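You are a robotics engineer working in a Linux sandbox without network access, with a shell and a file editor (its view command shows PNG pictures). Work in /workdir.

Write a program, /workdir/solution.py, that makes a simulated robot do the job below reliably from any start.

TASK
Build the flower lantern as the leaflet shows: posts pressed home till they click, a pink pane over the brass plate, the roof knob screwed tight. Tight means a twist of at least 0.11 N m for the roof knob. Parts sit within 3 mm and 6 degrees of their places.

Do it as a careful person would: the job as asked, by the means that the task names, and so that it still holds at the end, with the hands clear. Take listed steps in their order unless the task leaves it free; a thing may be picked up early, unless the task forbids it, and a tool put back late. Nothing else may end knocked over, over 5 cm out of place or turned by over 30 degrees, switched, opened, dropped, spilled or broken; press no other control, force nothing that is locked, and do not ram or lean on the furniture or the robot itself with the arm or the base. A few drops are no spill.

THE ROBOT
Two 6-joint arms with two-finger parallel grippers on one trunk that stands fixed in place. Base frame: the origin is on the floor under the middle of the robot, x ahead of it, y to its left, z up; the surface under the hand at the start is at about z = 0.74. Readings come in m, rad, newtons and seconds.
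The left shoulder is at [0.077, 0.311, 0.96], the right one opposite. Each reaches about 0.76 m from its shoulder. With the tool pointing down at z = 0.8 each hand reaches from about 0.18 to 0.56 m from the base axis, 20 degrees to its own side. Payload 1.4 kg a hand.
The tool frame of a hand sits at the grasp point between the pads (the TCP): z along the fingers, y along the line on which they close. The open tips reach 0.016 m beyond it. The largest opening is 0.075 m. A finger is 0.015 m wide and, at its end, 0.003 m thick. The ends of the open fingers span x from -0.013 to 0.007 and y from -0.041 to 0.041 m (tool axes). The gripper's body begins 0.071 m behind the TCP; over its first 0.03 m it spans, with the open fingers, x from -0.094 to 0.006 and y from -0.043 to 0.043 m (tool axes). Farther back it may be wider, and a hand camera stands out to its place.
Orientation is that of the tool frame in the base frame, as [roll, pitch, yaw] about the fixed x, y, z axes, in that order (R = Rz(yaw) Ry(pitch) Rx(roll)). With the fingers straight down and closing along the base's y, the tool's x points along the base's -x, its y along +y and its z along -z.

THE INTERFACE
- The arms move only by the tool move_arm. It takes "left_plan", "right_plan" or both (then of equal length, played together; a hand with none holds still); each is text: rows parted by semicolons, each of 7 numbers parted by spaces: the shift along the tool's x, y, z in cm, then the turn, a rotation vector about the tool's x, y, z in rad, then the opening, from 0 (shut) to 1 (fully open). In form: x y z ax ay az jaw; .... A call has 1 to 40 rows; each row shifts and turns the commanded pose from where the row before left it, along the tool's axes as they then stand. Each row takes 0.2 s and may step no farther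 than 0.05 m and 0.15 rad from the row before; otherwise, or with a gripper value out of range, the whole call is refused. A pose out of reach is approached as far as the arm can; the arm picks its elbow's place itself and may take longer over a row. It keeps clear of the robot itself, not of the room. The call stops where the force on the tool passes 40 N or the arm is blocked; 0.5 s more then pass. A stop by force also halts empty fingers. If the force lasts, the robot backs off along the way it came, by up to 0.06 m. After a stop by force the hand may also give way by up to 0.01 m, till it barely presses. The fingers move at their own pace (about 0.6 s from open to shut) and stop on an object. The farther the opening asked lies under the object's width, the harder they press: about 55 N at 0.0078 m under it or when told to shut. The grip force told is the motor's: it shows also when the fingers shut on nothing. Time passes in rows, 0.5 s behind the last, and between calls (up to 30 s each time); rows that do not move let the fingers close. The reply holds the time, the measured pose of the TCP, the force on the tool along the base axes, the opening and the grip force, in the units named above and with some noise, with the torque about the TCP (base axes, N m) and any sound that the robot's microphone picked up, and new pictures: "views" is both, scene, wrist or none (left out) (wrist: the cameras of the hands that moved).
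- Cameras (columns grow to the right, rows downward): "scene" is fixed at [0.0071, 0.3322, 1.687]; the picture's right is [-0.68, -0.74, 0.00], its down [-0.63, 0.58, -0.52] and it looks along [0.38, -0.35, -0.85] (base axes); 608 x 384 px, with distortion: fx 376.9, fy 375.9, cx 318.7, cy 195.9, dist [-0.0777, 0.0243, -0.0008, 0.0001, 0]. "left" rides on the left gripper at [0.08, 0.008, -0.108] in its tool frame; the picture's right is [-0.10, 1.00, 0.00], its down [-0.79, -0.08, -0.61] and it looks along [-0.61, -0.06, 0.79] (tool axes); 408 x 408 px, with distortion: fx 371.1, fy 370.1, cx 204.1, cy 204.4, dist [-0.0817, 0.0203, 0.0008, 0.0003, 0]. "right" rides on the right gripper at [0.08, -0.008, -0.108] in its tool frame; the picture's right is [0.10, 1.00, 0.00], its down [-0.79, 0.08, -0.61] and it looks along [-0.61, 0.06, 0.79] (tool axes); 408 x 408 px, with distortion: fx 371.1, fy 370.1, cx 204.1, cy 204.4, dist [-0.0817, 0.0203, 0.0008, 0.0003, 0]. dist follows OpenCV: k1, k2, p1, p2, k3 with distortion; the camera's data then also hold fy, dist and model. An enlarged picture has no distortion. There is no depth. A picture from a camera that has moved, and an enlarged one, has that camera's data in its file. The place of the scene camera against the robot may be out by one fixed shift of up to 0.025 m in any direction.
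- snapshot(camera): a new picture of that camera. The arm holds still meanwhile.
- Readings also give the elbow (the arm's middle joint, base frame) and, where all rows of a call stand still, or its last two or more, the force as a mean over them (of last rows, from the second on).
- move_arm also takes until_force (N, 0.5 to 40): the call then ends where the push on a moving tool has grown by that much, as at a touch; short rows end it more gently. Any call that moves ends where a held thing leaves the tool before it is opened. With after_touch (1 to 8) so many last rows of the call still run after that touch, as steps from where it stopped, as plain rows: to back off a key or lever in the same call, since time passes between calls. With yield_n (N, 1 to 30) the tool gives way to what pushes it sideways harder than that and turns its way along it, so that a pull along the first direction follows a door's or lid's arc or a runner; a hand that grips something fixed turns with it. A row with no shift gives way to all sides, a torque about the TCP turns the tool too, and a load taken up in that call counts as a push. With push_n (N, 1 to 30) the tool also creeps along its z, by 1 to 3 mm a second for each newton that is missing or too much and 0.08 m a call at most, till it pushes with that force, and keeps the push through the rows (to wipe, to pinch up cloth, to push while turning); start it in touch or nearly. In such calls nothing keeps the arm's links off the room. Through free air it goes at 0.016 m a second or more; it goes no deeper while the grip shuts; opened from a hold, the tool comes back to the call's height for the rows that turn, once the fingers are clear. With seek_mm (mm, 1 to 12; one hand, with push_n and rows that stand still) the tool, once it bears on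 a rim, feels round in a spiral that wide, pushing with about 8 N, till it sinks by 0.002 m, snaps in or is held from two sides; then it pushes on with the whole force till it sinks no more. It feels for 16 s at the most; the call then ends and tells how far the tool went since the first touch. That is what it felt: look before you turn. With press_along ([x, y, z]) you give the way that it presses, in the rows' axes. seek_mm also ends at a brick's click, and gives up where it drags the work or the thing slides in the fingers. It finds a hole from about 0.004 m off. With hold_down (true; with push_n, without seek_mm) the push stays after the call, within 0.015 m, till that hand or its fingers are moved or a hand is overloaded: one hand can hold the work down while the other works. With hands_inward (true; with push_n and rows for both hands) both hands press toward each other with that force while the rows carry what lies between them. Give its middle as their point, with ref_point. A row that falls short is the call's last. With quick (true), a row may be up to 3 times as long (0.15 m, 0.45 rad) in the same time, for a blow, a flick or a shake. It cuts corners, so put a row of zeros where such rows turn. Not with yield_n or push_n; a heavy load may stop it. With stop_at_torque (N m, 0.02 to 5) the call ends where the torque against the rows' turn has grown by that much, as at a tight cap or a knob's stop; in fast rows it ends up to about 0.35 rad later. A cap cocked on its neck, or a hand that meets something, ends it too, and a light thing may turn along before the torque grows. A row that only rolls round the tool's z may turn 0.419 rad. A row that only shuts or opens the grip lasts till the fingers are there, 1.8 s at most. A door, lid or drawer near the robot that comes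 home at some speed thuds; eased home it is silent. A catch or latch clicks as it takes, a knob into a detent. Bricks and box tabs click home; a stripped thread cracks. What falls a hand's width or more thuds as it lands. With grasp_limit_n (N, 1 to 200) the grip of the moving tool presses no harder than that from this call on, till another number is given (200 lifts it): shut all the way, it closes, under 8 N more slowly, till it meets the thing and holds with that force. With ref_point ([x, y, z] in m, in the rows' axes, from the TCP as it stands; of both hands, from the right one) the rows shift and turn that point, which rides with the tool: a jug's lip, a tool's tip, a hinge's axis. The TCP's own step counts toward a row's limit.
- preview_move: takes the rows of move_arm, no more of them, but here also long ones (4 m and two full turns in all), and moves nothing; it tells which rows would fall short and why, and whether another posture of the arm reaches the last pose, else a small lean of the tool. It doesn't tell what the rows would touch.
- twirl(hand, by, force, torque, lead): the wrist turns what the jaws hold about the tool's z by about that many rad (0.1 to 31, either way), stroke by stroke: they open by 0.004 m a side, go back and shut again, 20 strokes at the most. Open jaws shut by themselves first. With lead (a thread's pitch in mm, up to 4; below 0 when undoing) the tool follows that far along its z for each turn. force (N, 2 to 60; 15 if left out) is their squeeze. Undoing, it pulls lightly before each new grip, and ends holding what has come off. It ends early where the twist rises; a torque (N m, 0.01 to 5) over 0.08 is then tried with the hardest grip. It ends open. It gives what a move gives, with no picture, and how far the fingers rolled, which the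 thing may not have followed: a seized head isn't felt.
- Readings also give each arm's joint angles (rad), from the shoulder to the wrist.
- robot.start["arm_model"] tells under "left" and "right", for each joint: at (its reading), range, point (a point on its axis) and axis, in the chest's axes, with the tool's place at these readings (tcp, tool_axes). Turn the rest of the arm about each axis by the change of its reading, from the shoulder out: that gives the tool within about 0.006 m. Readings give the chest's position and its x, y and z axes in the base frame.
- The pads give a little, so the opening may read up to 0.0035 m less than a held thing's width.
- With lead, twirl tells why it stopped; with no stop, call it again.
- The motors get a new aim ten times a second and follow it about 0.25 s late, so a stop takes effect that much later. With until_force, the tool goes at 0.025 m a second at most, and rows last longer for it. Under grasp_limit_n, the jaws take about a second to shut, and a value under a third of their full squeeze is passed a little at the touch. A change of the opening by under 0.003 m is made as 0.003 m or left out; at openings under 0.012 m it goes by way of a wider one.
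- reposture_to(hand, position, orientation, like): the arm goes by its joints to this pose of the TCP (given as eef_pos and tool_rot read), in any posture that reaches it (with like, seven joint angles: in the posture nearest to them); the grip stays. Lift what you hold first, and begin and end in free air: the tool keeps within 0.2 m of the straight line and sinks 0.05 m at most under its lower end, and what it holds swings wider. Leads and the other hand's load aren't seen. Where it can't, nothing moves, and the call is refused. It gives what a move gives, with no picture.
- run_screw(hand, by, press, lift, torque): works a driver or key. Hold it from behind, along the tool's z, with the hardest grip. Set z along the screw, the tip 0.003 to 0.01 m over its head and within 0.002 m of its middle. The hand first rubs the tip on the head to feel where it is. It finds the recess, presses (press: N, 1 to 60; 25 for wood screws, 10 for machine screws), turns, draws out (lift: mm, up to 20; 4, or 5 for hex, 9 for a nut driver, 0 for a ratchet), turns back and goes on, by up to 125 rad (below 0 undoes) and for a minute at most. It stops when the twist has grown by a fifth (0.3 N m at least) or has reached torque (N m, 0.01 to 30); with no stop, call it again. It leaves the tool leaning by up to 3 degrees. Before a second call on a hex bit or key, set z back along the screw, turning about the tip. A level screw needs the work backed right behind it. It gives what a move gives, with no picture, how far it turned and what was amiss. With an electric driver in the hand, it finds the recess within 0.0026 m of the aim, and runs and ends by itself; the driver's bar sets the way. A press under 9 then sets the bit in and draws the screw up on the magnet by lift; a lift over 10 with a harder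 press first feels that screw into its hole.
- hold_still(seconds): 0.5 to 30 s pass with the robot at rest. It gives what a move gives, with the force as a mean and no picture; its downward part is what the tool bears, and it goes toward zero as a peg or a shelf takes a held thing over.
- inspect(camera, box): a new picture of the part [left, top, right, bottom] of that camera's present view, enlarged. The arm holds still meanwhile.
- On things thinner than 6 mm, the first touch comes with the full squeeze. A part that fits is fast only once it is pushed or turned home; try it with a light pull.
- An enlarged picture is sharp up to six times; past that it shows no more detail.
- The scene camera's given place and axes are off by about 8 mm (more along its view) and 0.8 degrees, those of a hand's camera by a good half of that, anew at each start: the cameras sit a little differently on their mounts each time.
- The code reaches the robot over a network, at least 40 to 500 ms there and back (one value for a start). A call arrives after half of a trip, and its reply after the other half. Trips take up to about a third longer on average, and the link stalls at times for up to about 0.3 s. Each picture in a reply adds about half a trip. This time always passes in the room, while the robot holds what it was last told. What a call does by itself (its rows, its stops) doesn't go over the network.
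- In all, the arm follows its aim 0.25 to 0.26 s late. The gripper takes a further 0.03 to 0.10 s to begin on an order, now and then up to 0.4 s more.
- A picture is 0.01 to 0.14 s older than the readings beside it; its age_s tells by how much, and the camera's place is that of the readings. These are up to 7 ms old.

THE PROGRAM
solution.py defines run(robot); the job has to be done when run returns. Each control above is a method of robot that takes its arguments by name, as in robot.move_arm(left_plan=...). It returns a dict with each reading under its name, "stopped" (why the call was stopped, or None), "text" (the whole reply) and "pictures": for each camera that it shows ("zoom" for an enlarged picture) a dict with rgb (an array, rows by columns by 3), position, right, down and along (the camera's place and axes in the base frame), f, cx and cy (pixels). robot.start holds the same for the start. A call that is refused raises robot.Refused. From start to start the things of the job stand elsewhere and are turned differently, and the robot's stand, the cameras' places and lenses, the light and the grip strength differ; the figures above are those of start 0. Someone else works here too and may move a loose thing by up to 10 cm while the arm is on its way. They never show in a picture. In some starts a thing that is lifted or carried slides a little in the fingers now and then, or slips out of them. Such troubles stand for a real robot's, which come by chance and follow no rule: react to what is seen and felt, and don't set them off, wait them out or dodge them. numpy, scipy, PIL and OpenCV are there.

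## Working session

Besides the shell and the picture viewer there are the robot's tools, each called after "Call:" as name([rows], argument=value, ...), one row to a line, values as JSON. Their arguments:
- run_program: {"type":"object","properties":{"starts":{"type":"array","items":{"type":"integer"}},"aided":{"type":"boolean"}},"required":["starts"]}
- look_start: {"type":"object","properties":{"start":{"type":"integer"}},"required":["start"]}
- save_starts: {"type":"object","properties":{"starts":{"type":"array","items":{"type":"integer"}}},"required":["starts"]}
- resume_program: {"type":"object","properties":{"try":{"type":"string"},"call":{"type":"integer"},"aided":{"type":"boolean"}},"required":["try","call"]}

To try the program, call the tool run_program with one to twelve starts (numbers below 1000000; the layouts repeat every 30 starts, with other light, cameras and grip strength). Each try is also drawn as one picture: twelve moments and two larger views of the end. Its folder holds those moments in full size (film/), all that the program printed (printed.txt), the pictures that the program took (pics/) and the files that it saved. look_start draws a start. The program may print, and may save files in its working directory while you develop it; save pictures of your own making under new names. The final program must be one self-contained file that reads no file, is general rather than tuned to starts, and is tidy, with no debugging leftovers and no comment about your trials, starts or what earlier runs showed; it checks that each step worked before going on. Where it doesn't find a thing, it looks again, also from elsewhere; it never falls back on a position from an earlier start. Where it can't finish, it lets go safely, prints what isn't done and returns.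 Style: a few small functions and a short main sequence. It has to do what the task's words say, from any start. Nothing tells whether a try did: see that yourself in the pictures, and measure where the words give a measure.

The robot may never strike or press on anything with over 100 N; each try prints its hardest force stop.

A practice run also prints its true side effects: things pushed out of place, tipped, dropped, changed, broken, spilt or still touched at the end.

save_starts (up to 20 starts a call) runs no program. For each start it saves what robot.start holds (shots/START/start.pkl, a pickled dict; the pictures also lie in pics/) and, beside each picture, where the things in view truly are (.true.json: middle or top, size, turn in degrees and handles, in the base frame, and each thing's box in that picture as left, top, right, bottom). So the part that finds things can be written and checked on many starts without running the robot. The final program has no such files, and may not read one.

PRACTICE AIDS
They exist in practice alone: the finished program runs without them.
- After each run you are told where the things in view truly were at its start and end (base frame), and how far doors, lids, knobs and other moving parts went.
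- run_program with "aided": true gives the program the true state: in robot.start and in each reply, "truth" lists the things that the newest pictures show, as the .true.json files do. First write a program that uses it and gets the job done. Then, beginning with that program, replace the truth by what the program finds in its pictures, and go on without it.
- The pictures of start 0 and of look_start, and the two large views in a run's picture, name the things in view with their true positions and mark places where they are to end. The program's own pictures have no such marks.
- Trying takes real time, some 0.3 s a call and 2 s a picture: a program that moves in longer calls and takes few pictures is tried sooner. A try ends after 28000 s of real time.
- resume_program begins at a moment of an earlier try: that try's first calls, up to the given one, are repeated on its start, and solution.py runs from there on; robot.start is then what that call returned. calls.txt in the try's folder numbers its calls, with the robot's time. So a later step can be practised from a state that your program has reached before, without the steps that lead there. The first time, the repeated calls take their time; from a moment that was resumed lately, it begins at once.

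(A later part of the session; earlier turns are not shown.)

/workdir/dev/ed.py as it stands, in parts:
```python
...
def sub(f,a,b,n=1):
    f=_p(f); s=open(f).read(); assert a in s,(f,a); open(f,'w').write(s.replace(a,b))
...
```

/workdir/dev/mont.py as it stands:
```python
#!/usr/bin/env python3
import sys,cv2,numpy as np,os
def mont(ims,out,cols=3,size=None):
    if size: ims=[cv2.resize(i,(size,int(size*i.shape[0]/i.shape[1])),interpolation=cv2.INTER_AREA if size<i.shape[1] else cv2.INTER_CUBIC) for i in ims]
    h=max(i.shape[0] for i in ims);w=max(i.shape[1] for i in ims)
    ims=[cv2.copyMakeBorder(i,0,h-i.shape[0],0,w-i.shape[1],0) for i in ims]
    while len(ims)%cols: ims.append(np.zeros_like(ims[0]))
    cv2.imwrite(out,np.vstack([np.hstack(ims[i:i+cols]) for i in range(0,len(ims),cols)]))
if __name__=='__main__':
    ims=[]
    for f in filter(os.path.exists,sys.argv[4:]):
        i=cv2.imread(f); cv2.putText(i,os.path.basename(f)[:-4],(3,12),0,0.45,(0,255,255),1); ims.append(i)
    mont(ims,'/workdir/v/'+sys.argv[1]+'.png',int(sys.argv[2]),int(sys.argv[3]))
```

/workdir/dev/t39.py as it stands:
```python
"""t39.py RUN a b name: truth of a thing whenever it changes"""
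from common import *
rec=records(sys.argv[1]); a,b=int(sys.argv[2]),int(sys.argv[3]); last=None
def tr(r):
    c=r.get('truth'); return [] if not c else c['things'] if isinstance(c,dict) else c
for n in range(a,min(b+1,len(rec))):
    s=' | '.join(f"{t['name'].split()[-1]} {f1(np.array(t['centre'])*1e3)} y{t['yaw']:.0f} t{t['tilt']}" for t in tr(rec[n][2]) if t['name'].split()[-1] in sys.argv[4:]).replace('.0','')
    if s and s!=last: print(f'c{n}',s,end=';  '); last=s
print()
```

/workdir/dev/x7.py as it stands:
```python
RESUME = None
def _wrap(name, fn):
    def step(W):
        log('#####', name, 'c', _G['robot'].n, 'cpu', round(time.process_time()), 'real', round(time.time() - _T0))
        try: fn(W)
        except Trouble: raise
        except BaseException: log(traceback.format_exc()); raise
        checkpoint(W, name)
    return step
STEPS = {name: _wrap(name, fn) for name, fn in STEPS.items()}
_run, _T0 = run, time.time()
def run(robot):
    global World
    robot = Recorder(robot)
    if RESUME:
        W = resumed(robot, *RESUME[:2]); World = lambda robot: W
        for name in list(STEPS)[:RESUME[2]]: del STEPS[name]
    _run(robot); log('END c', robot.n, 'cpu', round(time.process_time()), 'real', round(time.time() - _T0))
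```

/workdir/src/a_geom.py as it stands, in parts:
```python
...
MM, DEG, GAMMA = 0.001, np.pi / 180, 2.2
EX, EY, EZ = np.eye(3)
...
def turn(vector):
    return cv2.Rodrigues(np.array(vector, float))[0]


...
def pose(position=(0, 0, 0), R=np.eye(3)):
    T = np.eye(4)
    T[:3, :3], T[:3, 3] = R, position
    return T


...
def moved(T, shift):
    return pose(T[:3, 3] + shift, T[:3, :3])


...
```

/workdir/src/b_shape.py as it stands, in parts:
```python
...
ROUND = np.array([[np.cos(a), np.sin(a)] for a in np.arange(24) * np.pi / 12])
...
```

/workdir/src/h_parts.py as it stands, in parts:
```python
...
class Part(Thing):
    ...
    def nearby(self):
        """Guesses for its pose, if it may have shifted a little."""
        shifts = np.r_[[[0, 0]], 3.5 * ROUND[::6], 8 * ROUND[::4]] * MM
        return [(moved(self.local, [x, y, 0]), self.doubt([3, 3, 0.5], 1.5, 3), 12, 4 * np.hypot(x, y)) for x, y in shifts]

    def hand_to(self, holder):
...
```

```bash
cd /workdir/dev; ./mont.py a1 2 500 ../runs/042_start100/n0367a.jpg ../runs/042_start100/n0368a.jpg; grep "settled pane" ../runs/042_*/log.txt | cut -c1-100; python3 t39.py 042_start100 360 410 pane | head; cat ../src/c_kit.py | sed -n 1,151p
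```

```text
../runs/042_start100/log.txt:  settled pane 0.46 -0.1,-3.3,0.0,0.4,0.0,-0.2
../runs/042_start100/log.txt:  settled pane 0.90 0.3,-0.0,0.0,-0.0,-0.1,0.1
../runs/042_start100/log.txt:  settled pane 0.80 -0.0,0.0,0.2,0.0,0.1,0.0
../runs/042_start100/log.txt:  settled pane 0.63 0.1,0.0,0.0,2.5,0.0,-0.0
../runs/042_start100/log.txt:  settled pane 0.84 -0.0,0.2,0.3,-0.3,0.1,-0.2
../runs/042_start100/log.txt:  settled pane 0.81 -0.2,-0.1,0.0,2.6,0.1,0.1
../runs/042_start100/log.txt:  settled pane 0.84 -0.0,-0.3,0.0,0.1,-0.1,-0.2
../runs/042_start100/log.txt:  settled pane 0.62 0.1,-0.0,0.0,2.7,0.1,-0.0
../runs/042_start100/log.txt:  settled pane 0.88 -0.0,0.3,-0.1,-0.1,0.1,-0.1
../runs/042_start87/log.txt:  settled pane 0.87 -0.3,-0.1,0.0,1.4,0.0,-0.2
../runs/042_start87/log.txt:  settled pane 0.88 -0.0,-0.9,-4.0,-0.2,0.2,-0.4
../runs/042_start87/log.txt:  settled pane 0.79 0.1,-0.4,0.1,1.5,-0.1,-0.2
../runs/042_start87/log.txt:  settled pane 0.76 -0.0,0.0,0.0,0.0,0.0,0.0
../runs/042_start87/log.txt:  settled pane 0.81 3.1,-1.2,0.0,1.1,-0.2,-0.4
../runs/042_start87/log.txt:  settled pane 0.80 -0.0,-0.6,0.4,-0.1,0.3,0.2
../runs/042_start87/log.txt:  settled pane 0.81 -0.0,-0.9,0.1,1.2,-0.0,-0.3
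../runs/042_start87/log.txt:  settled pane 0.72 -0.0,0.1,0.1,0.2,-0.1,-0.0
c360 pane 486,-252,797 y0 t3 | pane 486,-312,797 y0 t3 | pane 486,-432,797 y0 t3 | pane 486,-372,797 y0 t3;  


# The board's frame has its origin on the mat, midway between the two racks, x away from the robot.
GRID, GRID_START = 20 * MM, np.array([-185.15, -360.15]) * MM
MAT_MIDDLE, MAT_HALF, MAT_THICK = np.array([-45, 0]) * MM, np.array([150, 380]) * MM, 8 * MM
DECK, PITCH = 24 * MM, 45 * MM


def board_shape():
    s = Shape()
    for i in range(15):
        for j in range(37):
            corner = np.r_[GRID_START / MM + [20 * i, 20 * j], 0.1]
            for way in [EX] * (i < 14) + [EY] * (j < 36):
                s.line(corner + 3 * way, corner + 17 * way, kind=RULING, piece=20)
    s.solid(SQUARE * MAT_HALF / MM, [(1, -8), (1, 0)], MAT_MIDDLE / MM, piece=15)
    s.solid(SQUARE * [20, 112], [(1, 0), (1, 14)], (60, 240), piece=9)
    s.solid(SQUARE * [48, 108], [(1, 0), (1, 17.7)], (43.2, -240.2), piece=9)
    return s.done()


def base_shape():
    s = Shape()
    s.solid(SQUARE, [(65.8, 0), (65.8, 24)])
    for corner in SQUARE * PITCH / MM:
        s.hole(SQUARE, 10.75, 24, corner, piece=4)
    s.surface(ROUND, [(40, 24), (28.1, 24), (28.1, 30.2), (22.7, 30.2), (22.7, 24)], piece=9)
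    s.block(ROUND, (28.1, 24), (28.1, 30))
    return s.done()


def cup_shape():
    s = Shape()
    s.solid(ROUND, [(20, 0), (22, 2), (22, 20)], piece=9)
    s.hole(ROUND, 20.2, 20)
    return s.done()


def candle_shape():
    s = Shape()
    s.solid(ROUND, [(16.5, 0), (18, 1.5), (18, 44)], piece=9)
    s.solid(ROUND[::3], [(2.2, 45), (3.8, 51), (1.2, 61)], piece=9)
    return s.done()


def post_shape():
    s = Shape()
    for quarter in range(4):
        R = turn(quarter * np.pi / 2 * EZ)
        top = np.array([[9.9, -9.9, 110], [9.9, -2.5, 110], [6, -2.5, 110], [6, 2.5, 110], [9.9, 2.5, 110],
                        [9.9, 9.9, 110]]) @ R.T
        for a, b in zip(top, top[1:]):
            s.line(a, b, piece=4)
        for corner, face, low in ((top[1], EX, 10), (top[4], EX, 10), (top[5], EY, 2)):
            s.line([*corner[:2], low], corner, R @ EX, R @ face, piece=8)
        s.line(top[0] - 108 * EZ, top[5] - 108 * EZ, R @ EX, -EZ, piece=4)
    s.block(SQUARE, (9.9, 0), (9.9, 110))
    s.solid(ROUND[::2], [(4, 110), (4, 116.2), (2.3, 118)])
    return s.done()


def pane_shape():
    s = Shape()
    s.solid(SQUARE * [38, 1.5], [(1, 0), (1, 98)])
    return s.done()


def frame_shape():
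    s = Shape()
    s.surface(SQUARE, [(32, 0), (60.8, 0), (60.8, 11), (32, 11), (32, 0), (60.8, 0)])
    for corner in SQUARE * PITCH / MM:
        s.hole(ROUND[::2], 5.2, 11, corner)
    for half, middle in (([14.4, 60.8], [46.4, 0]), ([60.8, 14.4], [0, 46.4])):
        for side in (-1, 1):
            s.block(SQUARE * half, (1, 0), (1, 11), side * np.array(middle))
    return s.done()


def roof_shape():
    s = Shape()
    s.solid(SQUARE, [(31, 0), (31, 7)], piece=15)
    s.solid(SQUARE, [(65.8, 7), (65.8, 11), (17, 41.8)])
    s.solid(ROUND, [(13.9, 41.8), (13.9, 61.6)])
    s.solid(ROUND[::2], [(3, 61.6), (3, 68.3), (2, 70)])
    return s.done()


def knob_shape():
    s = Shape()
    s.solid(ROUND, [(9, 0), (9, 10), (14, 12.3), (14, 23.7), (8.5, 28)], piece=4, smooth=True)
    s.hole(ROUND[::2], 3.5, 0, face=-EZ)
    return s.done()


def room_shape():
    """The table, and a leaning wall where the leaflet stands."""
    s = Shape()
    s.block(SQUARE, (2000, -100), (2000, -8))
    s.hull([[x, y, z] for x, z in ((172, -8), (245, 265), (400, -8), (400, 265)) for y in (-450, 450)])
    return s.done()


def stand_shape():
    """The robot's own stand and shoulders, in the robot's frame, with the margin that its arms keep from them."""
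    s = Shape()
    s.block(SQUARE * [163, 500], (1, 600), (1, 857))
    s.block(SQUARE * [120, 380], (1, 857), (1, 1000))
    return s.done()


# Along a finger: height in the tool's z, the x of its sloping edge, and its thickness.
FINGER = np.array([(16, -8, 3), (-11, -31, 7.5), (-36, -54, 18), (-60, -94, 30)])


def finger_outline():
    """The open fingers' outline as their own camera sees it, in the tool's frame."""
    s, toward = Shape(), unit(EX - EZ)
    for side in (-1, 1):
        corners = np.array([[7, 55.4, -36], [7, 44.9, -10.7], [7, 40.2, 16], [7, 37.5, 16], [-6.8, 37.75, 16],
                            [-43.3, 39.5, -26]]) * [1, side, 1]
        for a, b in zip(corners, corners[1:]):
            s.line(a, b, toward, toward, piece=3.5)
    return s.done()


def hand_shape(opening):
    """The hand as blocks that hide things, a little larger than it is."""
    s = Shape()
    for side in (-1, 1):
        for levels in zip(FINGER, FINGER[1:]):
            s.hull([[x, side * (opening / MM / 2 + y), z + 1.5] for z, back, thick in levels
                    for x in (8.5, back - 2) for y in (-1, thick + 2)])
    s.block(SQUARE * [54, 57], (1, -101), (1, -58), (-44, 0))
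    s.block(SQUARE, (34, -260), (34, -101), (-44, 0))
    return s.done()


def hand_balls():
    """Balls that cover the shut hand: x, y, z, radius, and the side to which the ball goes as the hand opens."""
    balls = []
    for z in np.r_[16:-12:-4, -12:-61:-8]:
        back, thick = (np.interp(-z, -FINGER[:, 0], FINGER[:, i]) for i in (1, 2))
        balls += [[x, side * y, z, 0, side] for x in np.linspace(7, back, int((7 - back) / 7) + 2)
                  for y in (0, thick) for side in (-1, 1)]
    balls += [[x, y, z, 17, 0] for x in np.linspace(-84, -4, 6) for y in np.linspace(-42, 42, 6) for z in (-75, -95)]
    balls += [[-44, 0, z, 38, 0] for z in range(-125, -226, -25)]
    balls += [[x, 0, -116, 12, 0] for x in range(0, 71, 14)] + [[87, 0, -117, 26, 0]]
    return np.array(balls) * [MM, MM, MM, MM, 1]


HAND_BALLS = hand_balls()
```

View /workdir/v/a1.png

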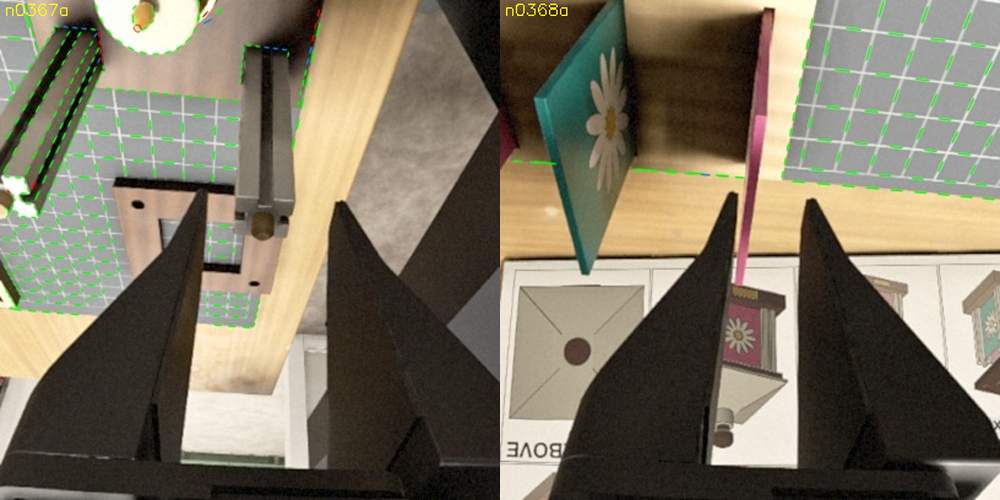

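```bash
cd /workdir/dev; cat ed.py; python3 - <<'E'
from ed import *
sub('h_parts', '''        """Guesses for its pose, if it may have shifted a little."""
        shifts = np.r_[[[0, 0]], 3.5 * ROUND[::6], 8 * ROUND[::4]] * MM
        return [(moved(self.local, [x, y, 0]), self.doubt([3, 3, 0.5], 1.5, 3), 12, 4 * np.hypot(x, y)) for x, y in shifts]
''', '''        """Guesses for its pose, if it may have shifted or leant a little."""
        shifts, doubt = np.r_[[[0, 0]], 3.5 * ROUND[::6], 8 * ROUND[::4]] * MM, self.doubt([3, 3, 0.5], 1.5, 3)
        return ([(moved(self.local, [x, y, 0]), doubt, 12, 4 * np.hypot(x, y)) for x, y in shifts]
                + [(self.local @ pose(R=turn(lean * DEG * EX)), doubt, 6, 0.02) for lean in (-2.5, 2.5)])
''')
E
./build.py dbg.py tr.py x7.py; grep -n "def nearby" -A5 ../src/h_parts.py
```

```text
import os
def _p(f): return next(p for p in ('/workdir/'+f,'/workdir/src/'+f,'/workdir/dev/'+f) if os.path.exists(p))
def sub(f,a,b,n=1):
    f=_p(f); s=open(f).read(); assert a in s,(f,a); open(f,'w').write(s.replace(a,b))
def span_sub(f,a,b,new):
    f=_p(f); s=open(f).read(); i=s.index(a); j=s.index(b,i) if b else len(s); open(f,'w').write(s[:i]+new+s[j:])
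61:    def nearby(self):
62-        """Guesses for its pose, if it may have shifted a little."""
63-        shifts = np.r_[[[0, 0]], 3.5 * ROUND[::6], 8 * ROUND[::4]] * MM
64-        return [(moved(self.local, [x, y, 0]), self.doubt([3, 3, 0.5], 1.5, 3), 12, 4 * np.hypot(x, y)) for x, y in shifts]
65-
66-    def hand_to(self, holder):Traceback (most recent call last):
  File "<stdin>", line 2, in <module>
  File "/workdir/dev/ed.py", line 4, in sub
    f=_p(f); s=open(f).read(); assert a in s,(f,a); open(f,'w').write(s.replace(a,b))
  File "/workdir/dev/ed.py", line 2, in _p
    def _p(f): return next(p for p in ('/workdir/'+f,'/workdir/src/'+f,'/workdir/dev/'+f) if os.path.exists(p))
                      ~~~~^^^^^^^^^^^^^^^^^^^^^^^^^^^^^^^^^^^^^^^^^^^^^^^^^^^^^^^^^^^^^^^^^^^^^^^^^^^^^^^^^^^^^
StopIteration
```

```bash
cd /workdir/dev; python3 - <<'E'
from ed import *
sub('h_parts.py', '''        """Guesses for its pose, if it may have shifted a little."""
        shifts = np.r_[[[0, 0]], 3.5 * ROUND[::6], 8 * ROUND[::4]] * MM
        return [(moved(self.local, [x, y, 0]), self.doubt([3, 3, 0.5], 1.5, 3), 12, 4 * np.hypot(x, y)) for x, y in shifts]
''', '''        """Guesses for its pose, if it may have shifted or leant a little."""
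        shifts, doubt = np.r_[[[0, 0]], 3.5 * ROUND[::6], 8 * ROUND[::4]] * MM, self.doubt([3, 3, 0.5], 1.5, 3)
        return ([(moved(self.local, [x, y, 0]), doubt, 12, 4 * np.hypot(x, y)) for x, y in shifts]
                + [(self.local @ pose(R=turn(lean * DEG * EX)), doubt, 6, 0.02) for lean in (-2.5, 2.5)])
''')
E
./build.py dbg.py tr.py x7.py; grep -n "def nearby" -A5 ../solution.py
```

```text
920:    def nearby(self):
921-        """Guesses for its pose, if it may have shifted or leant a little."""
922-        shifts, doubt = np.r_[[[0, 0]], 3.5 * ROUND[::6], 8 * ROUND[::4]] * MM, self.doubt([3, 3, 0.5], 1.5, 3)
923-        return ([(moved(self.local, [x, y, 0]), doubt, 12, 4 * np.hypot(x, y)) for x, y in shifts]
924-                + [(self.local @ pose(R=turn(lean * DEG * EX)), doubt, 6, 0.02) for lean in (-2.5, 2.5)])
925-
```

Call:
run_program(starts=[73,88,62,65,109,82,63,72,69,77], aided=true)

```text
start 73: the program ran to its end; ended at 1227 s after 675 calls; force stops 0; side effects: none; picture: runs/043_start73/film.png
truly, at the start (base frame, m): candle cup middle [0.279, -0.124, 0.754], turned 175.0 degrees; battery candle middle [0.468, -0.203, 0.778], turned -105.0 degrees; flower pane middle [0.536, -0.252, 0.797], turned 0.0 degrees; flower pane middle [0.536, -0.312, 0.797], turned 0.0 degrees; flower pane middle [0.536, -0.432, 0.797], turned 0.0 degrees; flower pane middle [0.536, -0.372, 0.797], turned 0.0 degrees; top frame middle [0.425, 0.224, 0.753], turned -13.0 degrees; lantern roof middle [0.396, -0.497, 0.781], turned -23.0 degrees; lantern post middle [0.553, 0.23, 0.807], turned -90.0 degrees; lantern post middle [0.553, 0.17, 0.807], turned -90.0 degrees; lantern post middle [0.553, 0.11, 0.807], turned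 -90.0 degrees; lantern post middle [0.553, 0.05, 0.807], turned -90.0 degrees; roof knob middle [0.302, -0.036, 0.762], turned 49.0 degrees; lantern base middle [0.493, -0.1, 0.763], turned -90.0 degrees; work board middle [0.448, -0.1, 0.753], turned -90.0 degrees
truly, at the end (base frame, m): battery candle middle [0.37, -0.117, 0.806], turned -32.0 degrees; flower pane middle [0.415, -0.117, 0.821], turned 89.0 degrees; flower pane middle [0.371, -0.072, 0.821], turned -1.0 degrees; flower pane middle [0.368, -0.162, 0.821], turned -1.0 degrees; flower pane middle [0.324, -0.116, 0.821], turned 89.0 degrees; top frame middle [0.37, -0.117, 0.878], turned -1.0 degrees; lantern roof middle [0.37, -0.118, 0.911], turned -2.0 degrees; lantern post middle [0.325, -0.072, 0.821], turned 180.0 degrees; lantern post middle [0.324, -0.162, 0.821], turned 179.0 degrees; lantern post middle [0.415, -0.073, 0.821], turned 179.0 degrees; lantern post middle [0.414, -0.163, 0.821], turned 179.0 degrees; roof knob middle [0.37, -0.118, 0.952], turned 124.0 degrees; lantern base middle [0.369, -0.117, 0.763], turned -91.0 degrees; work board middle [0.448, -0.1, 0.753], turned -90.0 degrees
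Trying again, as the cup is not where it was.
The lantern is built.

start 88: the program ran to its end; ended at 899 s after 263 calls; force stops 0; side effects: none; picture: runs/043_start88/film.png
truly, at the start (base frame, m): candle cup middle [0.233, 0.02, 0.755], turned 58.0 degrees; battery candle middle [0.25, 0.151, 0.778], turned -112.0 degrees; flower pane middle [0.486, -0.052, 0.797], turned 0.0 degrees; flower pane middle [0.486, -0.112, 0.797], turned 0.0 degrees; flower pane middle [0.486, -0.232, 0.797], turned 0.0 degrees; flower pane middle [0.486, -0.172, 0.797], turned 0.0 degrees; top frame middle [0.329, 0.455, 0.753], turned 110.0 degrees; lantern roof middle [0.309, -0.225, 0.783], turned 112.0 degrees; lantern post middle [0.503, 0.43, 0.807], turned -90.0 degrees; lantern post middle [0.503, 0.37, 0.807], turned -90.0 degrees; lantern post middle [0.503, 0.31, 0.807], turned -90.0 degrees; lantern post middle [0.503, 0.25, 0.807], turned -90.0 degrees; roof knob middle [0.315, -0.088, 0.762], turned 42.0 degrees
truly, at the end (base frame, m): candle cup middle [0.233, 0.02, 0.755], turned 58.0 degrees; battery candle middle [0.25, 0.151, 0.778], turned -112.0 degrees; flower pane middle [0.486, -0.052, 0.797], turned 0.0 degrees; flower pane middle [0.486, -0.112, 0.797], turned 0.0 degrees; flower pane middle [0.486, -0.232, 0.797], turned 0.0 degrees; flower pane middle [0.486, -0.172, 0.797], turned 0.0 degrees; top frame middle [0.329, 0.455, 0.753], turned 110.0 degrees; lantern roof middle [0.309, -0.225, 0.783], turned 112.0 degrees; lantern post middle [0.503, 0.43, 0.807], turned -90.0 degrees; lantern post middle [0.503, 0.37, 0.807], turned -90.0 degrees; lantern post middle [0.503, 0.31, 0.807], turned -90.0 degrees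; lantern post middle [0.503, 0.25, 0.807], turned -90.0 degrees; roof knob middle [0.315, -0.088, 0.762], turned 42.0 degrees; lantern base middle [0.443, 0.1, 0.763], turned -90.0 degrees
Trying again, as the candle was not found.
Trying again, as the candle was not found.
Trying again, as the candle was not found.
Stopped, as the candle was not found. Not done: finding the parts, cup and candle, setting the base near, posts, panes, frame and roof, knob.

start 62: the program ran to its end; ended at 1100 s after 719 calls; force stops 0; side effects: none; picture: runs/043_start62/film.png
truly, at the start (base frame, m): candle cup middle [0.462, 0.228, 0.758], turned 154.0 degrees; battery candle middle [0.316, 0.151, 0.778], turned 46.0 degrees; flower pane middle [0.536, -0.052, 0.797], turned 0.0 degrees; flower pane middle [0.536, -0.112, 0.797], turned 0.0 degrees; flower pane middle [0.536, -0.232, 0.797], turned 0.0 degrees; flower pane middle [0.536, -0.172, 0.797], turned 0.0 degrees; top frame middle [0.439, 0.407, 0.753], turned -127.0 degrees; lantern roof middle [0.359, -0.249, 0.783], turned 128.0 degrees; lantern post middle [0.553, 0.43, 0.807], turned -90.0 degrees; lantern post middle [0.553, 0.37, 0.807], turned -90.0 degrees; lantern post middle [0.553, 0.31, 0.807], turned -90.0 degrees; lantern post middle [0.553, 0.25, 0.807], turned -90.0 degrees; roof knob middle [0.281, -0.096, 0.754], turned -101.0 degrees; lantern base middle [0.493, 0.1, 0.763], turned -90.0 degrees; work board middle [0.448, 0.1, 0.753], turned -90.0 degrees
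truly, at the end (base frame, m): flower pane middle [0.37, -0.069, 0.821], turned 2.0 degrees; flower pane middle [0.373, -0.16, 0.821], turned 1.0 degrees; top frame middle [0.371, -0.115, 0.878], turned -179.0 degrees; lantern roof middle [0.371, -0.115, 0.911], turned 90.0 degrees; lantern post middle [0.327, -0.161, 0.821], turned -178.0 degrees; lantern post middle [0.414, -0.068, 0.821], turned -178.0 degrees; lantern post middle [0.417, -0.158, 0.821], turned -180.0 degrees; roof knob middle [0.371, -0.115, 0.952], turned -54.0 degrees; lantern base middle [0.371, -0.115, 0.763], turned -88.0 degrees
Trying again, as the post does not sit in its place.
The lantern is built.

start 65: the program ran to its end; ended at 1186 s after 704 calls; force stops 0; side effects: none; picture: runs/043_start65/film.png
truly, at the start (base frame, m): candle cup middle [0.398, 0.126, 0.758], turned -94.0 degrees; battery candle middle [0.34, -0.217, 0.778], turned -84.0 degrees; flower pane middle [0.536, -0.201, 0.797], turned 0.0 degrees; flower pane middle [0.536, -0.261, 0.797], turned 0.0 degrees; flower pane middle [0.536, -0.381, 0.797], turned 0.0 degrees; flower pane middle [0.536, -0.321, 0.797], turned 0.0 degrees; top frame middle [0.378, 0.281, 0.753], turned -37.0 degrees; lantern roof middle [0.363, -0.362, 0.783], turned 100.0 degrees; lantern post middle [0.553, 0.28, 0.807], turned -90.0 degrees; lantern post middle [0.553, 0.22, 0.807], turned -90.0 degrees; lantern post middle [0.553, 0.16, 0.807], turned -90.0 degrees; lantern post middle [0.553, 0.1, 0.807], turned -90.0 degrees; lantern base middle [0.493, -0.05, 0.763], turned -90.0 degrees; work board middle [0.448, -0.05, 0.753], turned -90.0 degrees
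truly, at the end (base frame, m): flower pane middle [0.369, -0.086, 0.821], turned -1.0 degrees; flower pane middle [0.367, -0.176, 0.821], turned -1.0 degrees; flower pane middle [0.323, -0.13, 0.821], turned 89.0 degrees; top frame middle [0.368, -0.131, 0.878], turned -2.0 degrees; lantern roof middle [0.368, -0.131, 0.911], turned 87.0 degrees; lantern post middle [0.324, -0.085, 0.821], turned -179.0 degrees; lantern post middle [0.322, -0.175, 0.821], turned 179.0 degrees; lantern post middle [0.414, -0.087, 0.821], turned -91.0 degrees; lantern post middle [0.412, -0.177, 0.821], turned 179.0 degrees; roof knob middle [0.368, -0.131, 0.952], turned 126.0 degrees; lantern base middle [0.368, -0.131, 0.763], turned -91.0 degrees
Trying again, as the left arm found no free way.
The lantern is built.

start 109: the program ran to its end; ended at 1260 s after 675 calls; force stops 0; side effects: none; picture: runs/043_start109/film.png
truly, at the start (base frame, m): candle cup middle [0.465, 0.02, 0.758], turned 1.0 degrees; battery candle middle [0.513, 0.324, 0.758], turned -179.0 degrees; flower pane middle [0.536, -0.252, 0.797], turned 0.0 degrees; flower pane middle [0.536, -0.312, 0.797], turned 0.0 degrees; flower pane middle [0.536, -0.432, 0.797], turned 0.0 degrees; flower pane middle [0.536, -0.372, 0.797], turned 0.0 degrees; top frame middle [0.37, 0.263, 0.753], turned 176.0 degrees; lantern roof middle [0.372, -0.416, 0.783], turned -167.0 degrees; lantern post middle [0.553, 0.23, 0.807], turned -90.0 degrees; lantern post middle [0.553, 0.17, 0.807], turned -90.0 degrees; lantern post middle [0.553, 0.11, 0.807], turned -90.0 degrees; lantern post middle [0.553, 0.05, 0.807], turned -90.0 degrees; roof knob middle [0.363, -0.062, 0.762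], turned 83.0 degrees; lantern base middle [0.493, -0.1, 0.763], turned -90.0 degrees; work board middle [0.448, -0.1, 0.753], turned -90.0 degrees
truly, at the end (base frame, m): flower pane middle [0.415, -0.124, 0.821], turned 89.0 degrees; flower pane middle [0.369, -0.168, 0.821], turned -1.0 degrees; flower pane middle [0.325, -0.123, 0.821], turned 89.0 degrees; top frame middle [0.37, -0.124, 0.878], turned 178.0 degrees; lantern roof middle [0.37, -0.124, 0.911], turned 177.0 degrees; lantern post middle [0.325, -0.078, 0.821], turned 177.0 degrees; lantern post middle [0.324, -0.168, 0.821], turned -179.0 degrees; lantern post middle [0.414, -0.169, 0.821], turned -91.0 degrees; roof knob middle [0.37, -0.124, 0.952], turned -176.0 degrees; lantern base middle [0.369, -0.124, 0.763], turned -91.0 degrees; work board middle [0.448, -0.1, 0.753], turned -90.0 degrees
The lantern is built.

start 82: the program ran to its end; ended at 1452 s after 966 calls; force stops 33, the hardest at 55 N; side effects: none; picture: runs/043_start82/film.png
truly, at the start (base frame, m): candle cup middle [0.286, 0.102, 0.755], turned 60.0 degrees; battery candle middle [0.404, 0.138, 0.778], turned 54.0 degrees; flower pane middle [0.536, -0.252, 0.797], turned 0.0 degrees; flower pane middle [0.536, -0.312, 0.797], turned 0.0 degrees; flower pane middle [0.536, -0.432, 0.797], turned 0.0 degrees; flower pane middle [0.536, -0.372, 0.797], turned 0.0 degrees; top frame middle [0.367, 0.271, 0.753], turned 1.0 degrees; lantern roof middle [0.341, -0.439, 0.783], turned 98.0 degrees; lantern post middle [0.553, 0.23, 0.807], turned -90.0 degrees; lantern post middle [0.553, 0.17, 0.807], turned -90.0 degrees; lantern post middle [0.553, 0.11, 0.807], turned -90.0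 degrees; lantern post middle [0.553, 0.05, 0.807], turned -90.0 degrees; roof knob middle [0.615, -0.153, 0.754], turned 63.0 degrees
truly, at the end (base frame, m): candle cup middle [0.369, -0.165, 0.782], turned 29.0 degrees; battery candle middle [0.37, -0.165, 0.806], turned 37.0 degrees; flower pane middle [0.414, -0.164, 0.821], turned 89.0 degrees; flower pane middle [0.37, -0.119, 0.821], turned -1.0 degrees; flower pane middle [0.377, -0.254, 0.766], turned 70.0 degrees; flower pane middle [0.324, -0.163, 0.821], turned 89.0 degrees; top frame middle [0.367, 0.271, 0.753], turned 1.0 degrees; lantern roof middle [0.341, -0.439, 0.783], turned 98.0 degrees; lantern post middle [0.324, -0.118, 0.821], turned 179.0 degrees; lantern post middle [0.323, -0.208, 0.821], turned 179.0 degrees; lantern post middle [0.414, -0.12, 0.821], turned 179.0 degrees; lantern post middle [0.413, -0.21, 0.821], turned -91.0 degrees; roof knob middle [0.328, -0.321, 0.762], turned 62.0 degrees; lantern base middle [0.369, -0.164, 0.763], turned -91.0 degrees; work board middle [0.448, -0.1, 0.753], turned -90.0 degrees
Trying again, as the post does not sit in its place.
Trying again, as the pane did not go into its place.
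Trying again, as the pane does not sit in its place.
Trying again, as the pane found nothing to stand on.
Trying again, as the pane found nothing to stand on.
Trying again, as the pane found nothing to stand on.
Stopped, as the pane found nothing to stand on. Not done: panes, frame and roof, knob.

start 63: the program ran to its end; ended at 1358 s after 915 calls; force stops 0; side effects: none; picture: runs/043_start63/film.png
truly, at the start (base frame, m): candle cup middle [0.306, 0.11, 0.758], turned 66.0 degrees; battery candle middle [0.279, 0.191, 0.774], turned 122.0 degrees; flower pane middle [0.536, -0.202, 0.797], turned 0.0 degrees; flower pane middle [0.536, -0.262, 0.797], turned 0.0 degrees; flower pane middle [0.536, -0.382, 0.797], turned 0.0 degrees; flower pane middle [0.536, -0.322, 0.797], turned 0.0 degrees; top frame middle [0.441, 0.197, 0.753], turned -8.0 degrees; lantern roof middle [0.34, -0.39, 0.783], turned 116.0 degrees; lantern post middle [0.553, 0.28, 0.807], turned -90.0 degrees; lantern post middle [0.553, 0.22, 0.807], turned -90.0 degrees; lantern post middle [0.553, 0.16, 0.807], turned -90.0 degrees; lantern post middle [0.553, 0.1, 0.807], turned -90.0 degrees; roof knob middle [0.353, -0.245, 0.762], turned 142.0 degrees; lantern base middle [0.493, -0.05, 0.763], turned -90.0 degrees; work board middle [0.448, -0.05, 0.753], turned -90.0 degrees
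truly, at the end (base frame, m): flower pane middle [0.369, -0.092, 0.821], turned -1.0 degrees; flower pane middle [0.368, -0.181, 0.821], turned -1.0 degrees; top frame middle [0.368, -0.136, 0.878], turned -1.0 degrees; lantern roof middle [0.368, -0.136, 0.911], turned 87.0 degrees; lantern post middle [0.324, -0.091, 0.821], turned 180.0 degrees; lantern post middle [0.323, -0.181, 0.821], turned 180.0 degrees; lantern post middle [0.414, -0.092, 0.821], turned 180.0 degrees; lantern post middle [0.413, -0.182, 0.821], turned 180.0 degrees; roof knob middle [0.368, -0.136, 0.952], turned -61.0 degrees; lantern base middle [0.368, -0.136, 0.763], turned -90.0 degrees
Trying again, as the post did not go into its place.
Trying again, as the knob is not where it was.
The lantern is built.

start 72: the program ran to its end; ended at 1276 s after 841 calls; force stops 0; side effects: none; picture: runs/043_start72/film.png
truly, at the start (base frame, m): candle cup middle [0.454, 0.024, 0.758], turned 173.0 degrees; battery candle middle [0.392, -0.217, 0.778], turned 35.0 degrees; flower pane middle [0.536, -0.252, 0.797], turned 0.0 degrees; flower pane middle [0.536, -0.312, 0.797], turned 0.0 degrees; flower pane middle [0.536, -0.432, 0.797], turned 0.0 degrees; flower pane middle [0.536, -0.372, 0.797], turned 0.0 degrees; top frame middle [0.369, 0.204, 0.753], turned 146.0 degrees; lantern roof middle [0.379, -0.488, 0.782], turned -176.0 degrees; lantern post middle [0.553, 0.23, 0.807], turned -90.0 degrees; lantern post middle [0.553, 0.17, 0.807], turned -90.0 degrees; lantern post middle [0.553, 0.11, 0.807], turned -90.0 degrees; lantern post middle [0.553, 0.05, 0.807], turned -90.0 degrees; roof knob middle [0.308, -0.018, 0.762], turned 90.0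 degrees; lantern base middle [0.493, -0.1, 0.763], turned -90.0 degrees; work board middle [0.448, -0.1, 0.753], turned -90.0 degrees
truly, at the end (base frame, m): flower pane middle [0.415, -0.16, 0.821], turned 88.0 degrees; flower pane middle [0.368, -0.203, 0.821], turned -2.0 degrees; flower pane middle [0.324, -0.156, 0.821], turned 88.0 degrees; top frame middle [0.37, -0.158, 0.878], turned 177.0 degrees; lantern roof middle [0.37, -0.158, 0.911], turned 176.0 degrees; lantern post middle [0.326, -0.112, 0.821], turned 178.0 degrees; lantern post middle [0.323, -0.202, 0.821], turned 178.0 degrees; lantern post middle [0.413, -0.205, 0.821], turned -92.0 degrees; roof knob middle [0.37, -0.158, 0.952], turned 161.0 degrees; lantern base middle [0.37, -0.158, 0.763], turned -92.0 degrees; work board middle [0.448, -0.1, 0.753], turned -90.0 degrees
Trying again, as the cup slipped out of the fingers.
Trying again, as the post did not go into its place.
The lantern is built.

start 69: the program ran to its end; ended at 1003 s after 676 calls; force stops 0; side effects: none; picture: runs/043_start69/film.png
truly, at the start (base frame, m): candle cup middle [0.302, -0.145, 0.758], turned -21.0 degrees; battery candle middle [0.266, 0.23, 0.778], turned -97.0 degrees; flower pane middle [0.486, -0.202, 0.797], turned 0.0 degrees; flower pane middle [0.486, -0.262, 0.797], turned 0.0 degrees; flower pane middle [0.486, -0.382, 0.797], turned 0.0 degrees; flower pane middle [0.486, -0.322, 0.797], turned 0.0 degrees; top frame middle [0.383, 0.316, 0.753], turned 3.0 degrees; lantern roof middle [0.325, -0.372, 0.783], turned -104.0 degrees; lantern post middle [0.503, 0.28, 0.807], turned -90.0 degrees; lantern post middle [0.503, 0.22, 0.807], turned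 -90.0 degrees; lantern post middle [0.503, 0.16, 0.807], turned -90.0 degrees; lantern post middle [0.503, 0.1, 0.807], turned -90.0 degrees; roof knob middle [0.45, -0.16, 0.762], turned -60.0 degrees; work board middle [0.398, -0.05, 0.753], turned -90.0 degrees; lantern base middle [0.443, -0.05, 0.763], turned -90.0 degrees; lantern leaflet middle [0.728, -0.126, 0.873], turned -92.0 degrees
truly, at the end (base frame, m): battery candle middle [0.32, -0.052, 0.806], turned -84.0 degrees; flower pane middle [0.321, -0.005, 0.821], turned -1.0 degrees; flower pane middle [0.319, -0.095, 0.821], turned -1.0 degrees; flower pane middle [0.274, -0.049, 0.821], turned 89.0 degrees; top frame middle [0.319, -0.051, 0.878], turned -92.0 degrees; lantern roof middle [0.319, -0.05, 0.911], turned -93.0 degrees; lantern post middle [0.275, -0.004, 0.821], turned 178.0 degrees; lantern post middle [0.273, -0.094, 0.821], turned 178.0 degrees; lantern post middle [0.365, -0.006, 0.821], turned -91.0 degrees; lantern post middle [0.363, -0.096, 0.821], turned 179.0 degrees; roof knob middle [0.319, -0.05, 0.952], turned -3.0 degrees; lantern base middle [0.319, -0.05, 0.763], turned -91.0 degrees; work board middle [0.398, -0.05, 0.753], turned -90.0 degrees
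The lantern is built.

start 77: the program ran to its end; ended at 1453 s after 843 calls; force stops 0; side effects: none; picture: runs/043_start77/film.png
truly, at the start (base frame, m): candle cup middle [0.229, 0.083, 0.754], turned 118.0 degrees; battery candle middle [0.301, 0.116, 0.778], turned 24.0 degrees; flower pane middle [0.486, -0.202, 0.797], turned 0.0 degrees; flower pane middle [0.486, -0.262, 0.797], turned 0.0 degrees; flower pane middle [0.486, -0.382, 0.797], turned 0.0 degrees; flower pane middle [0.486, -0.322, 0.797], turned 0.0 degrees; top frame middle [0.364, 0.303, 0.753], turned 43.0 degrees; lantern roof middle [0.352, -0.309, 0.783], turned -98.0 degrees; lantern post middle [0.503, 0.28, 0.807], turned -90.0 degrees; lantern post middle [0.503, 0.22, 0.807], turned -90.0 degrees; lantern post middle [0.503, 0.16, 0.807], turned -90.0 degrees; lantern post middle [0.503, 0.1, 0.807], turned -90.0 degrees; roof knob middle [0.313, -0.074, 0.762], turned -117.0 degrees; work board middle [0.398, -0.05, 0.753], turned -90.0 degrees; lantern base middle [0.443, -0.05, 0.763], turned -90.0 degrees
truly, at the end (base frame, m): flower pane middle [0.317, -0.031, 0.821], turned 1.0 degrees; top frame middle [0.318, -0.076, 0.878], turned 0.0 degrees; lantern roof middle [0.318, -0.076, 0.911], turned -92.0 degrees; lantern post middle [0.273, -0.032, 0.821], turned -179.0 degrees; lantern post middle [0.274, -0.122, 0.821], turned -179.0 degrees; lantern post middle [0.363, -0.031, 0.821], turned -180.0 degrees; lantern post middle [0.364, -0.121, 0.821], turned -179.0 degrees; roof knob middle [0.318, -0.076, 0.952], turned -120.0 degrees; lantern base middle [0.318, -0.076, 0.763], turned -89.0 degrees
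Trying again, as the roof is not where it was.
Trying again, as the knob is not tight.
The lantern is built.
```

```bash
cd /workdir/dev; for s in 88 82; do echo "=== $s"; ./sm 043_start$s | cut -c1-170 | awk '!seen[$0]++' | head -60; done
```

```text
=== 88

#finding c0 
  located base lead .77 1.47 14 .1,0,11.8 lean .1 yaw 0
  located roof lead .33 1.03 14 -133.9,-325.0,30.9 lean .1 yaw 21.7
  located frame lead .71 1.41 14 -113.9,355.0,5.3 lean .8 yaw 20.3
  located candle lead .20 .22 14 -223.5,-28.6,7.5 lean 97.1 yaw 179.5
  located candle lead .05 .03 17 -228.8,70.7,9.6 lean 90.5 yaw -28.2
  located cup lead .75 .29 17 -209.9,-80.3,6.5 lean 13.4 yaw 0
  located knob lead .59 .20 17 -128.1,-187.9,13.9 lean .9 yaw 0
  located candle lead .04 .04 26 -222.2,143.7,9.4 lean 90.4 yaw -179.9
  located candle lead .02 .02 29 175.7,222.6,15.0 lean 2.1 yaw 0
  SAID Trying again, as the candle was not found. c 70
#finding c70 
  located base lead .79 1.49 14 .2,0,11.7 lean .1 yaw 0
  located roof lead .47 1.17 14 -133.9,-325.0,30.9 lean .1 yaw 21.7
  located frame lead .81 1.51 14 -114.2,355.2,5.8 lean .5 yaw 20.1
  located candle lead .21 .20 14 -223.7,-39.3,9.0 lean 97.3 yaw -142.6
  located candle lead .16 .04 17 -232.7,63.1,9.6 lean 91.2 yaw -29.2
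  located cup lead .81 .28 17 -209.9,-80.2,6.5 lean 13.6 yaw 0
  located knob lead .68 .26 17 -128.1,-187.9,13.9 lean .9 yaw 0
  located candle lead .10 .07 26 -231.9,64.5,9.9 lean 91.3 yaw -29.6
  located candle lead .10 .06 29 -222.7,148.8,9.6 lean 91.2 yaw 178.1
  SAID Trying again, as the candle was not found. c 134
#finding c134 
  located frame lead .83 1.53 14 -114.2,355.2,5.6 lean .4 yaw 20.1
  located candle lead .18 .17 14 -223.3,-28.5,7.3 lean 97.3 yaw 179.6
  located candle lead .03 .02 17 -231.7,65.4,10.3 lean 89.1 yaw 148.3
  located cup lead .77 .29 17 -209.9,-80.2,6.5 lean 13.6 yaw 0
  located knob lead .69 .20 17 -128.2,-187.9,13.9 lean .4 yaw 0
  located candle lead .03 .04 26 -222.3,144.1,9.3 lean 90.5 yaw 180.0
  located candle lead .05 .05 29 -221.9,-188.3,9.5 lean 90.7 yaw -179.4
  SAID Trying again, as the candle was not found. c 198
#finding c198 
  located roof lead .46 1.16 14 -134.0,-325.0,31.0 lean .2 yaw 21.7
  located frame lead .82 1.52 14 -114.2,355.2,5.7 lean .4 yaw 20.0
  located candle lead .32 .13 14 -223.4,-21.6,7.7 lean 97.1 yaw -179.2
  located candle lead .07 .07 17 -223.8,68.6,11.5 lean 85.1 yaw -3.4
  located cup lead .78 .32 17 -209.9,-80.2,6.5 lean 13.7 yaw 0
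  located knob lead .65 .22 17 -128.2,-187.8,14.0 lean .6 yaw 0
  located candle lead .00 .00 26 -222.9,-183.9,10.2 lean 87.0 yaw 0
  located candle lead .04 .04 29 -222.2,156.9,9.2 lean 90.4 yaw -179.8
  SAID Stopped, as the candle was not found. Not done: finding the parts, cup and candle, setting the base near, posts, panes, frame and roof, knob. c
END c 263 cpu 1954 real 3012
=== 82

#finding c0 
  located base lead .76 1.46 14 .1,0,11.8 lean .1 yaw 0
  located roof lead .41 1.11 14 -152.1,-338.9,31.0 lean .1 yaw 8.3
  located frame lead .71 1.41 14 -126.1,371.2,5.4 lean .5 yaw 1.5
  located candle lead 1.00 .87 14 -89.3,238.0,21.9 lean .6 yaw 0
  located cup lead .32 .26 14 -205.7,202.1,6.7 lean 10.1 yaw .1
  located knob lead .92 .33 14 122.4,-52.6,5.6 lean 1.9 yaw 0
#cup c40 [r10.0] cup;[l30.0] cand;
#setting c86 [r30.0][r10.0] base;
#posts c124 [r50.0] post;[r15.0](snap)[l30.0] post;[r15.0](snap)[l30.0]
  SAID Trying again, as the post does not sit in its place. c 282
  FIND ['post'] c 282
  located post lead .76 1.08 3 on base -168.4,-108.7,70.0 lean 0 yaw -89.7
#posts c289  post; post; post;[r15.0](snap)[l20.0] post;[r15.0](snap)
#panes c340 [r10.0] pane;[r10.0] pane;[r10.0] pane;[r10.0]
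  SAID Trying again, as the pane did not go into its place. c 539
  FIND ['pane', 'base'] c 539
  located base lead .50 1.29 3 -123.7,-63.3,11.7 lean .2 yaw 0
#panes c546  pane; pane; pane;[r10.7]
    c686 {} stopped in row 2 (right hand): the force on the tool passed its limit at 48 N (the readings are from after the stop)
    c687 {} stopped in row 2 (right hand): the force on the tool passed its limit at 47 N (the readings are from after the stop)
    c688 {} stopped in row 2 (right hand): the force on the tool passed its limit at 43 N (the readings are from after the stop)
    c689 {} stopped in row 2 (right hand): the force on the tool passed its limit at 47 N (the readings are from after the stop)
    c690 {} stopped in row 2 (right hand): the force on the tool passed its limit at 44 N (the readings are from after the stop)
    c691 {} stopped in row 2 (right hand): the force on the tool passed its limit at 42 N (the readings are from after the stop)
    c693 {} stopped in row 2 (right hand): the force on the tool passed its limit at 54 N (the readings are from after the stop)
    c696 {} stopped in row 2 (right hand): the force on the tool passed its limit at 55 N (the readings are from after the stop)
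    c697 {} stopped in row 2 (right hand): the force on the tool passed its limit at 45 N (the readings are from after the stop)
    c698 {} stopped in row 2 (right hand): the force on the tool passed its limit at 40 N (the readings are from after the stop)
    c699 {} stopped in row 2 (right hand): the force on the tool passed its limit at 45 N (the readings are from after the stop)
    c701 {} stopped in row 2 (right hand): the force on the tool passed its limit at 54 N (the readings are from after the stop)
    c703 {} stopped in row 2 (right hand): the force on the tool passed its limit at 52 N (the readings are from after the stop)
    c704 {} stopped in row 2 (right hand): the force on the tool passed its limit at 44 N (the readings are from after the stop)
    c707 {} stopped in row 2 (right hand): the force on the tool passed its limit at 53 N (the readings are from after the stop)
    c709 {} stopped in row 2 (right hand): the force on the tool passed its limit at 53 N (the readings are from after the stop)
    c711 {} stopped in row 2 (right hand): the force on the tool passed its limit at 51 N (the readings are from after the stop)
    c713 {} stopped in row 2 (right hand): the force on the tool passed its limit at 53 N (the readings are from after the stop)
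    c716 {} stopped in row 2 (right hand): the force on the tool passed its limit at 54 N (the readings are from after the stop)
    c717 {} stopped in row 3 (right hand): the force on the tool passed its limit at 50 N (the readings are from after the stop)
    c718 {} stopped in row 2 (right hand): the force on the tool passed its limit at 51 N (the readings are from after the stop)
    c719 {} stopped in row 3 (right hand): the force on the tool passed its limit at 48 N (the readings are from after the stop)
    c720 {} stopped in row 3 (right hand): the force on the tool passed its limit at 47 N (the readings are from after the stop)
    c721 {} stopped in row 3 (right hand): the force on the tool passed its limit at 52 N (the readings are from after the stop)
    c722 {} stopped in row 3 (right hand): the force on the tool passed its limit at 47 N (the readings are from after the stop)
    c723 {} stopped in row 3 (right hand): the force on the tool passed its limit at 50 N (the readings are from after the stop)
    c724 {} stopped in row 3 (right hand): the force on the tool passed its limit at 50 N (the readings are from after the stop)
    c726 {} stopped in row 3 (right hand): the force on the tool passed its limit at 42 N (the readings are from after the stop)
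    c727 {} stopped in row 2 (right hand): the force on the tool passed its limit at 41 N (the readings are from after the stop)
    c729 {} stopped in row 2 (right hand): the force on the tool passed its limit at 52 N (the readings are from after the stop)
    c731 {} stopped in row 2 (right hand): the force on the tool passed its limit at 53 N (the readings are from after the stop)
    c732 {} stopped in row 2 (right hand): the force on the tool passed its limit at 42 N (the readings are from after the stop)
    c734 {} stopped in row 2 (right hand): the force on the tool passed its limit at 53 N (the readings are from after the stop)
  SAID Trying again, as the pane does not sit in its place. c 739
  FIND ['pane'] c 739
  located pane lead .09 .09 3 on base -129.8,-115.8,72.6 lean .4 yaw -3.9
  located pane lead .05 .50 16 on base -125.7,-108.8,92.9 lean 1.1 yaw -1.3
  located pane lead .07 .48 19 on base -121.9,-100.4,72.8 lean 1.0 yaw .3
  located pane lead .06 .50 28 on base -121.6,-100.8,72.8 lean .4 yaw .2
  located pane lead .12 .52 31 on base -129.7,-114.6,73.0 lean .2 yaw 3.0
```

```bash
cd /workdir/dev; ./lg 043_start82 'n0490' 5 > /dev/null; grep -n "== pane" ../runs/043_start82/log.txt; awk '/== pane c 4[89]|== pane c 50/{f=1} f' ../runs/043_start82/log.txt | sed 's/-0\.0\b/0/g; s/\b0\.0\b/0/g; s/\b0\./\./g' | cut -c1-170 | head -75
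```

```text
239:== pane c 340 t 510.2
260:== pane c 385 t 562.0
282:== pane c 428 t 609.0
302:== pane c 462 t 651.4
339:== pane c 546 t 740.6
341:== pane c 546 t 740.6
343:== pane c 546 t 740.6
345:== pane c 546 t 740.6
457:== pane c 805 t 1171.3
459:== pane c 805 t 1171.3
461:== pane c 805 t 1171.3
463:== pane c 805 t 1171.3
492:== pane c 852 t 1260.3
494:== pane c 852 t 1260.3
496:== pane c 852 t 1260.3
498:== pane c 852 t 1260.3
520:== pane c 888 t 1321.2
522:== pane c 888 t 1321.2
524:== pane c 888 t 1321.2
526:== pane c 888 t 1321.2
546:== pane c 920 t 1380.3
548:== pane c 920 t 1380.3
550:== pane c 920 t 1380.3
552:== pane c 920 t 1380.3
```

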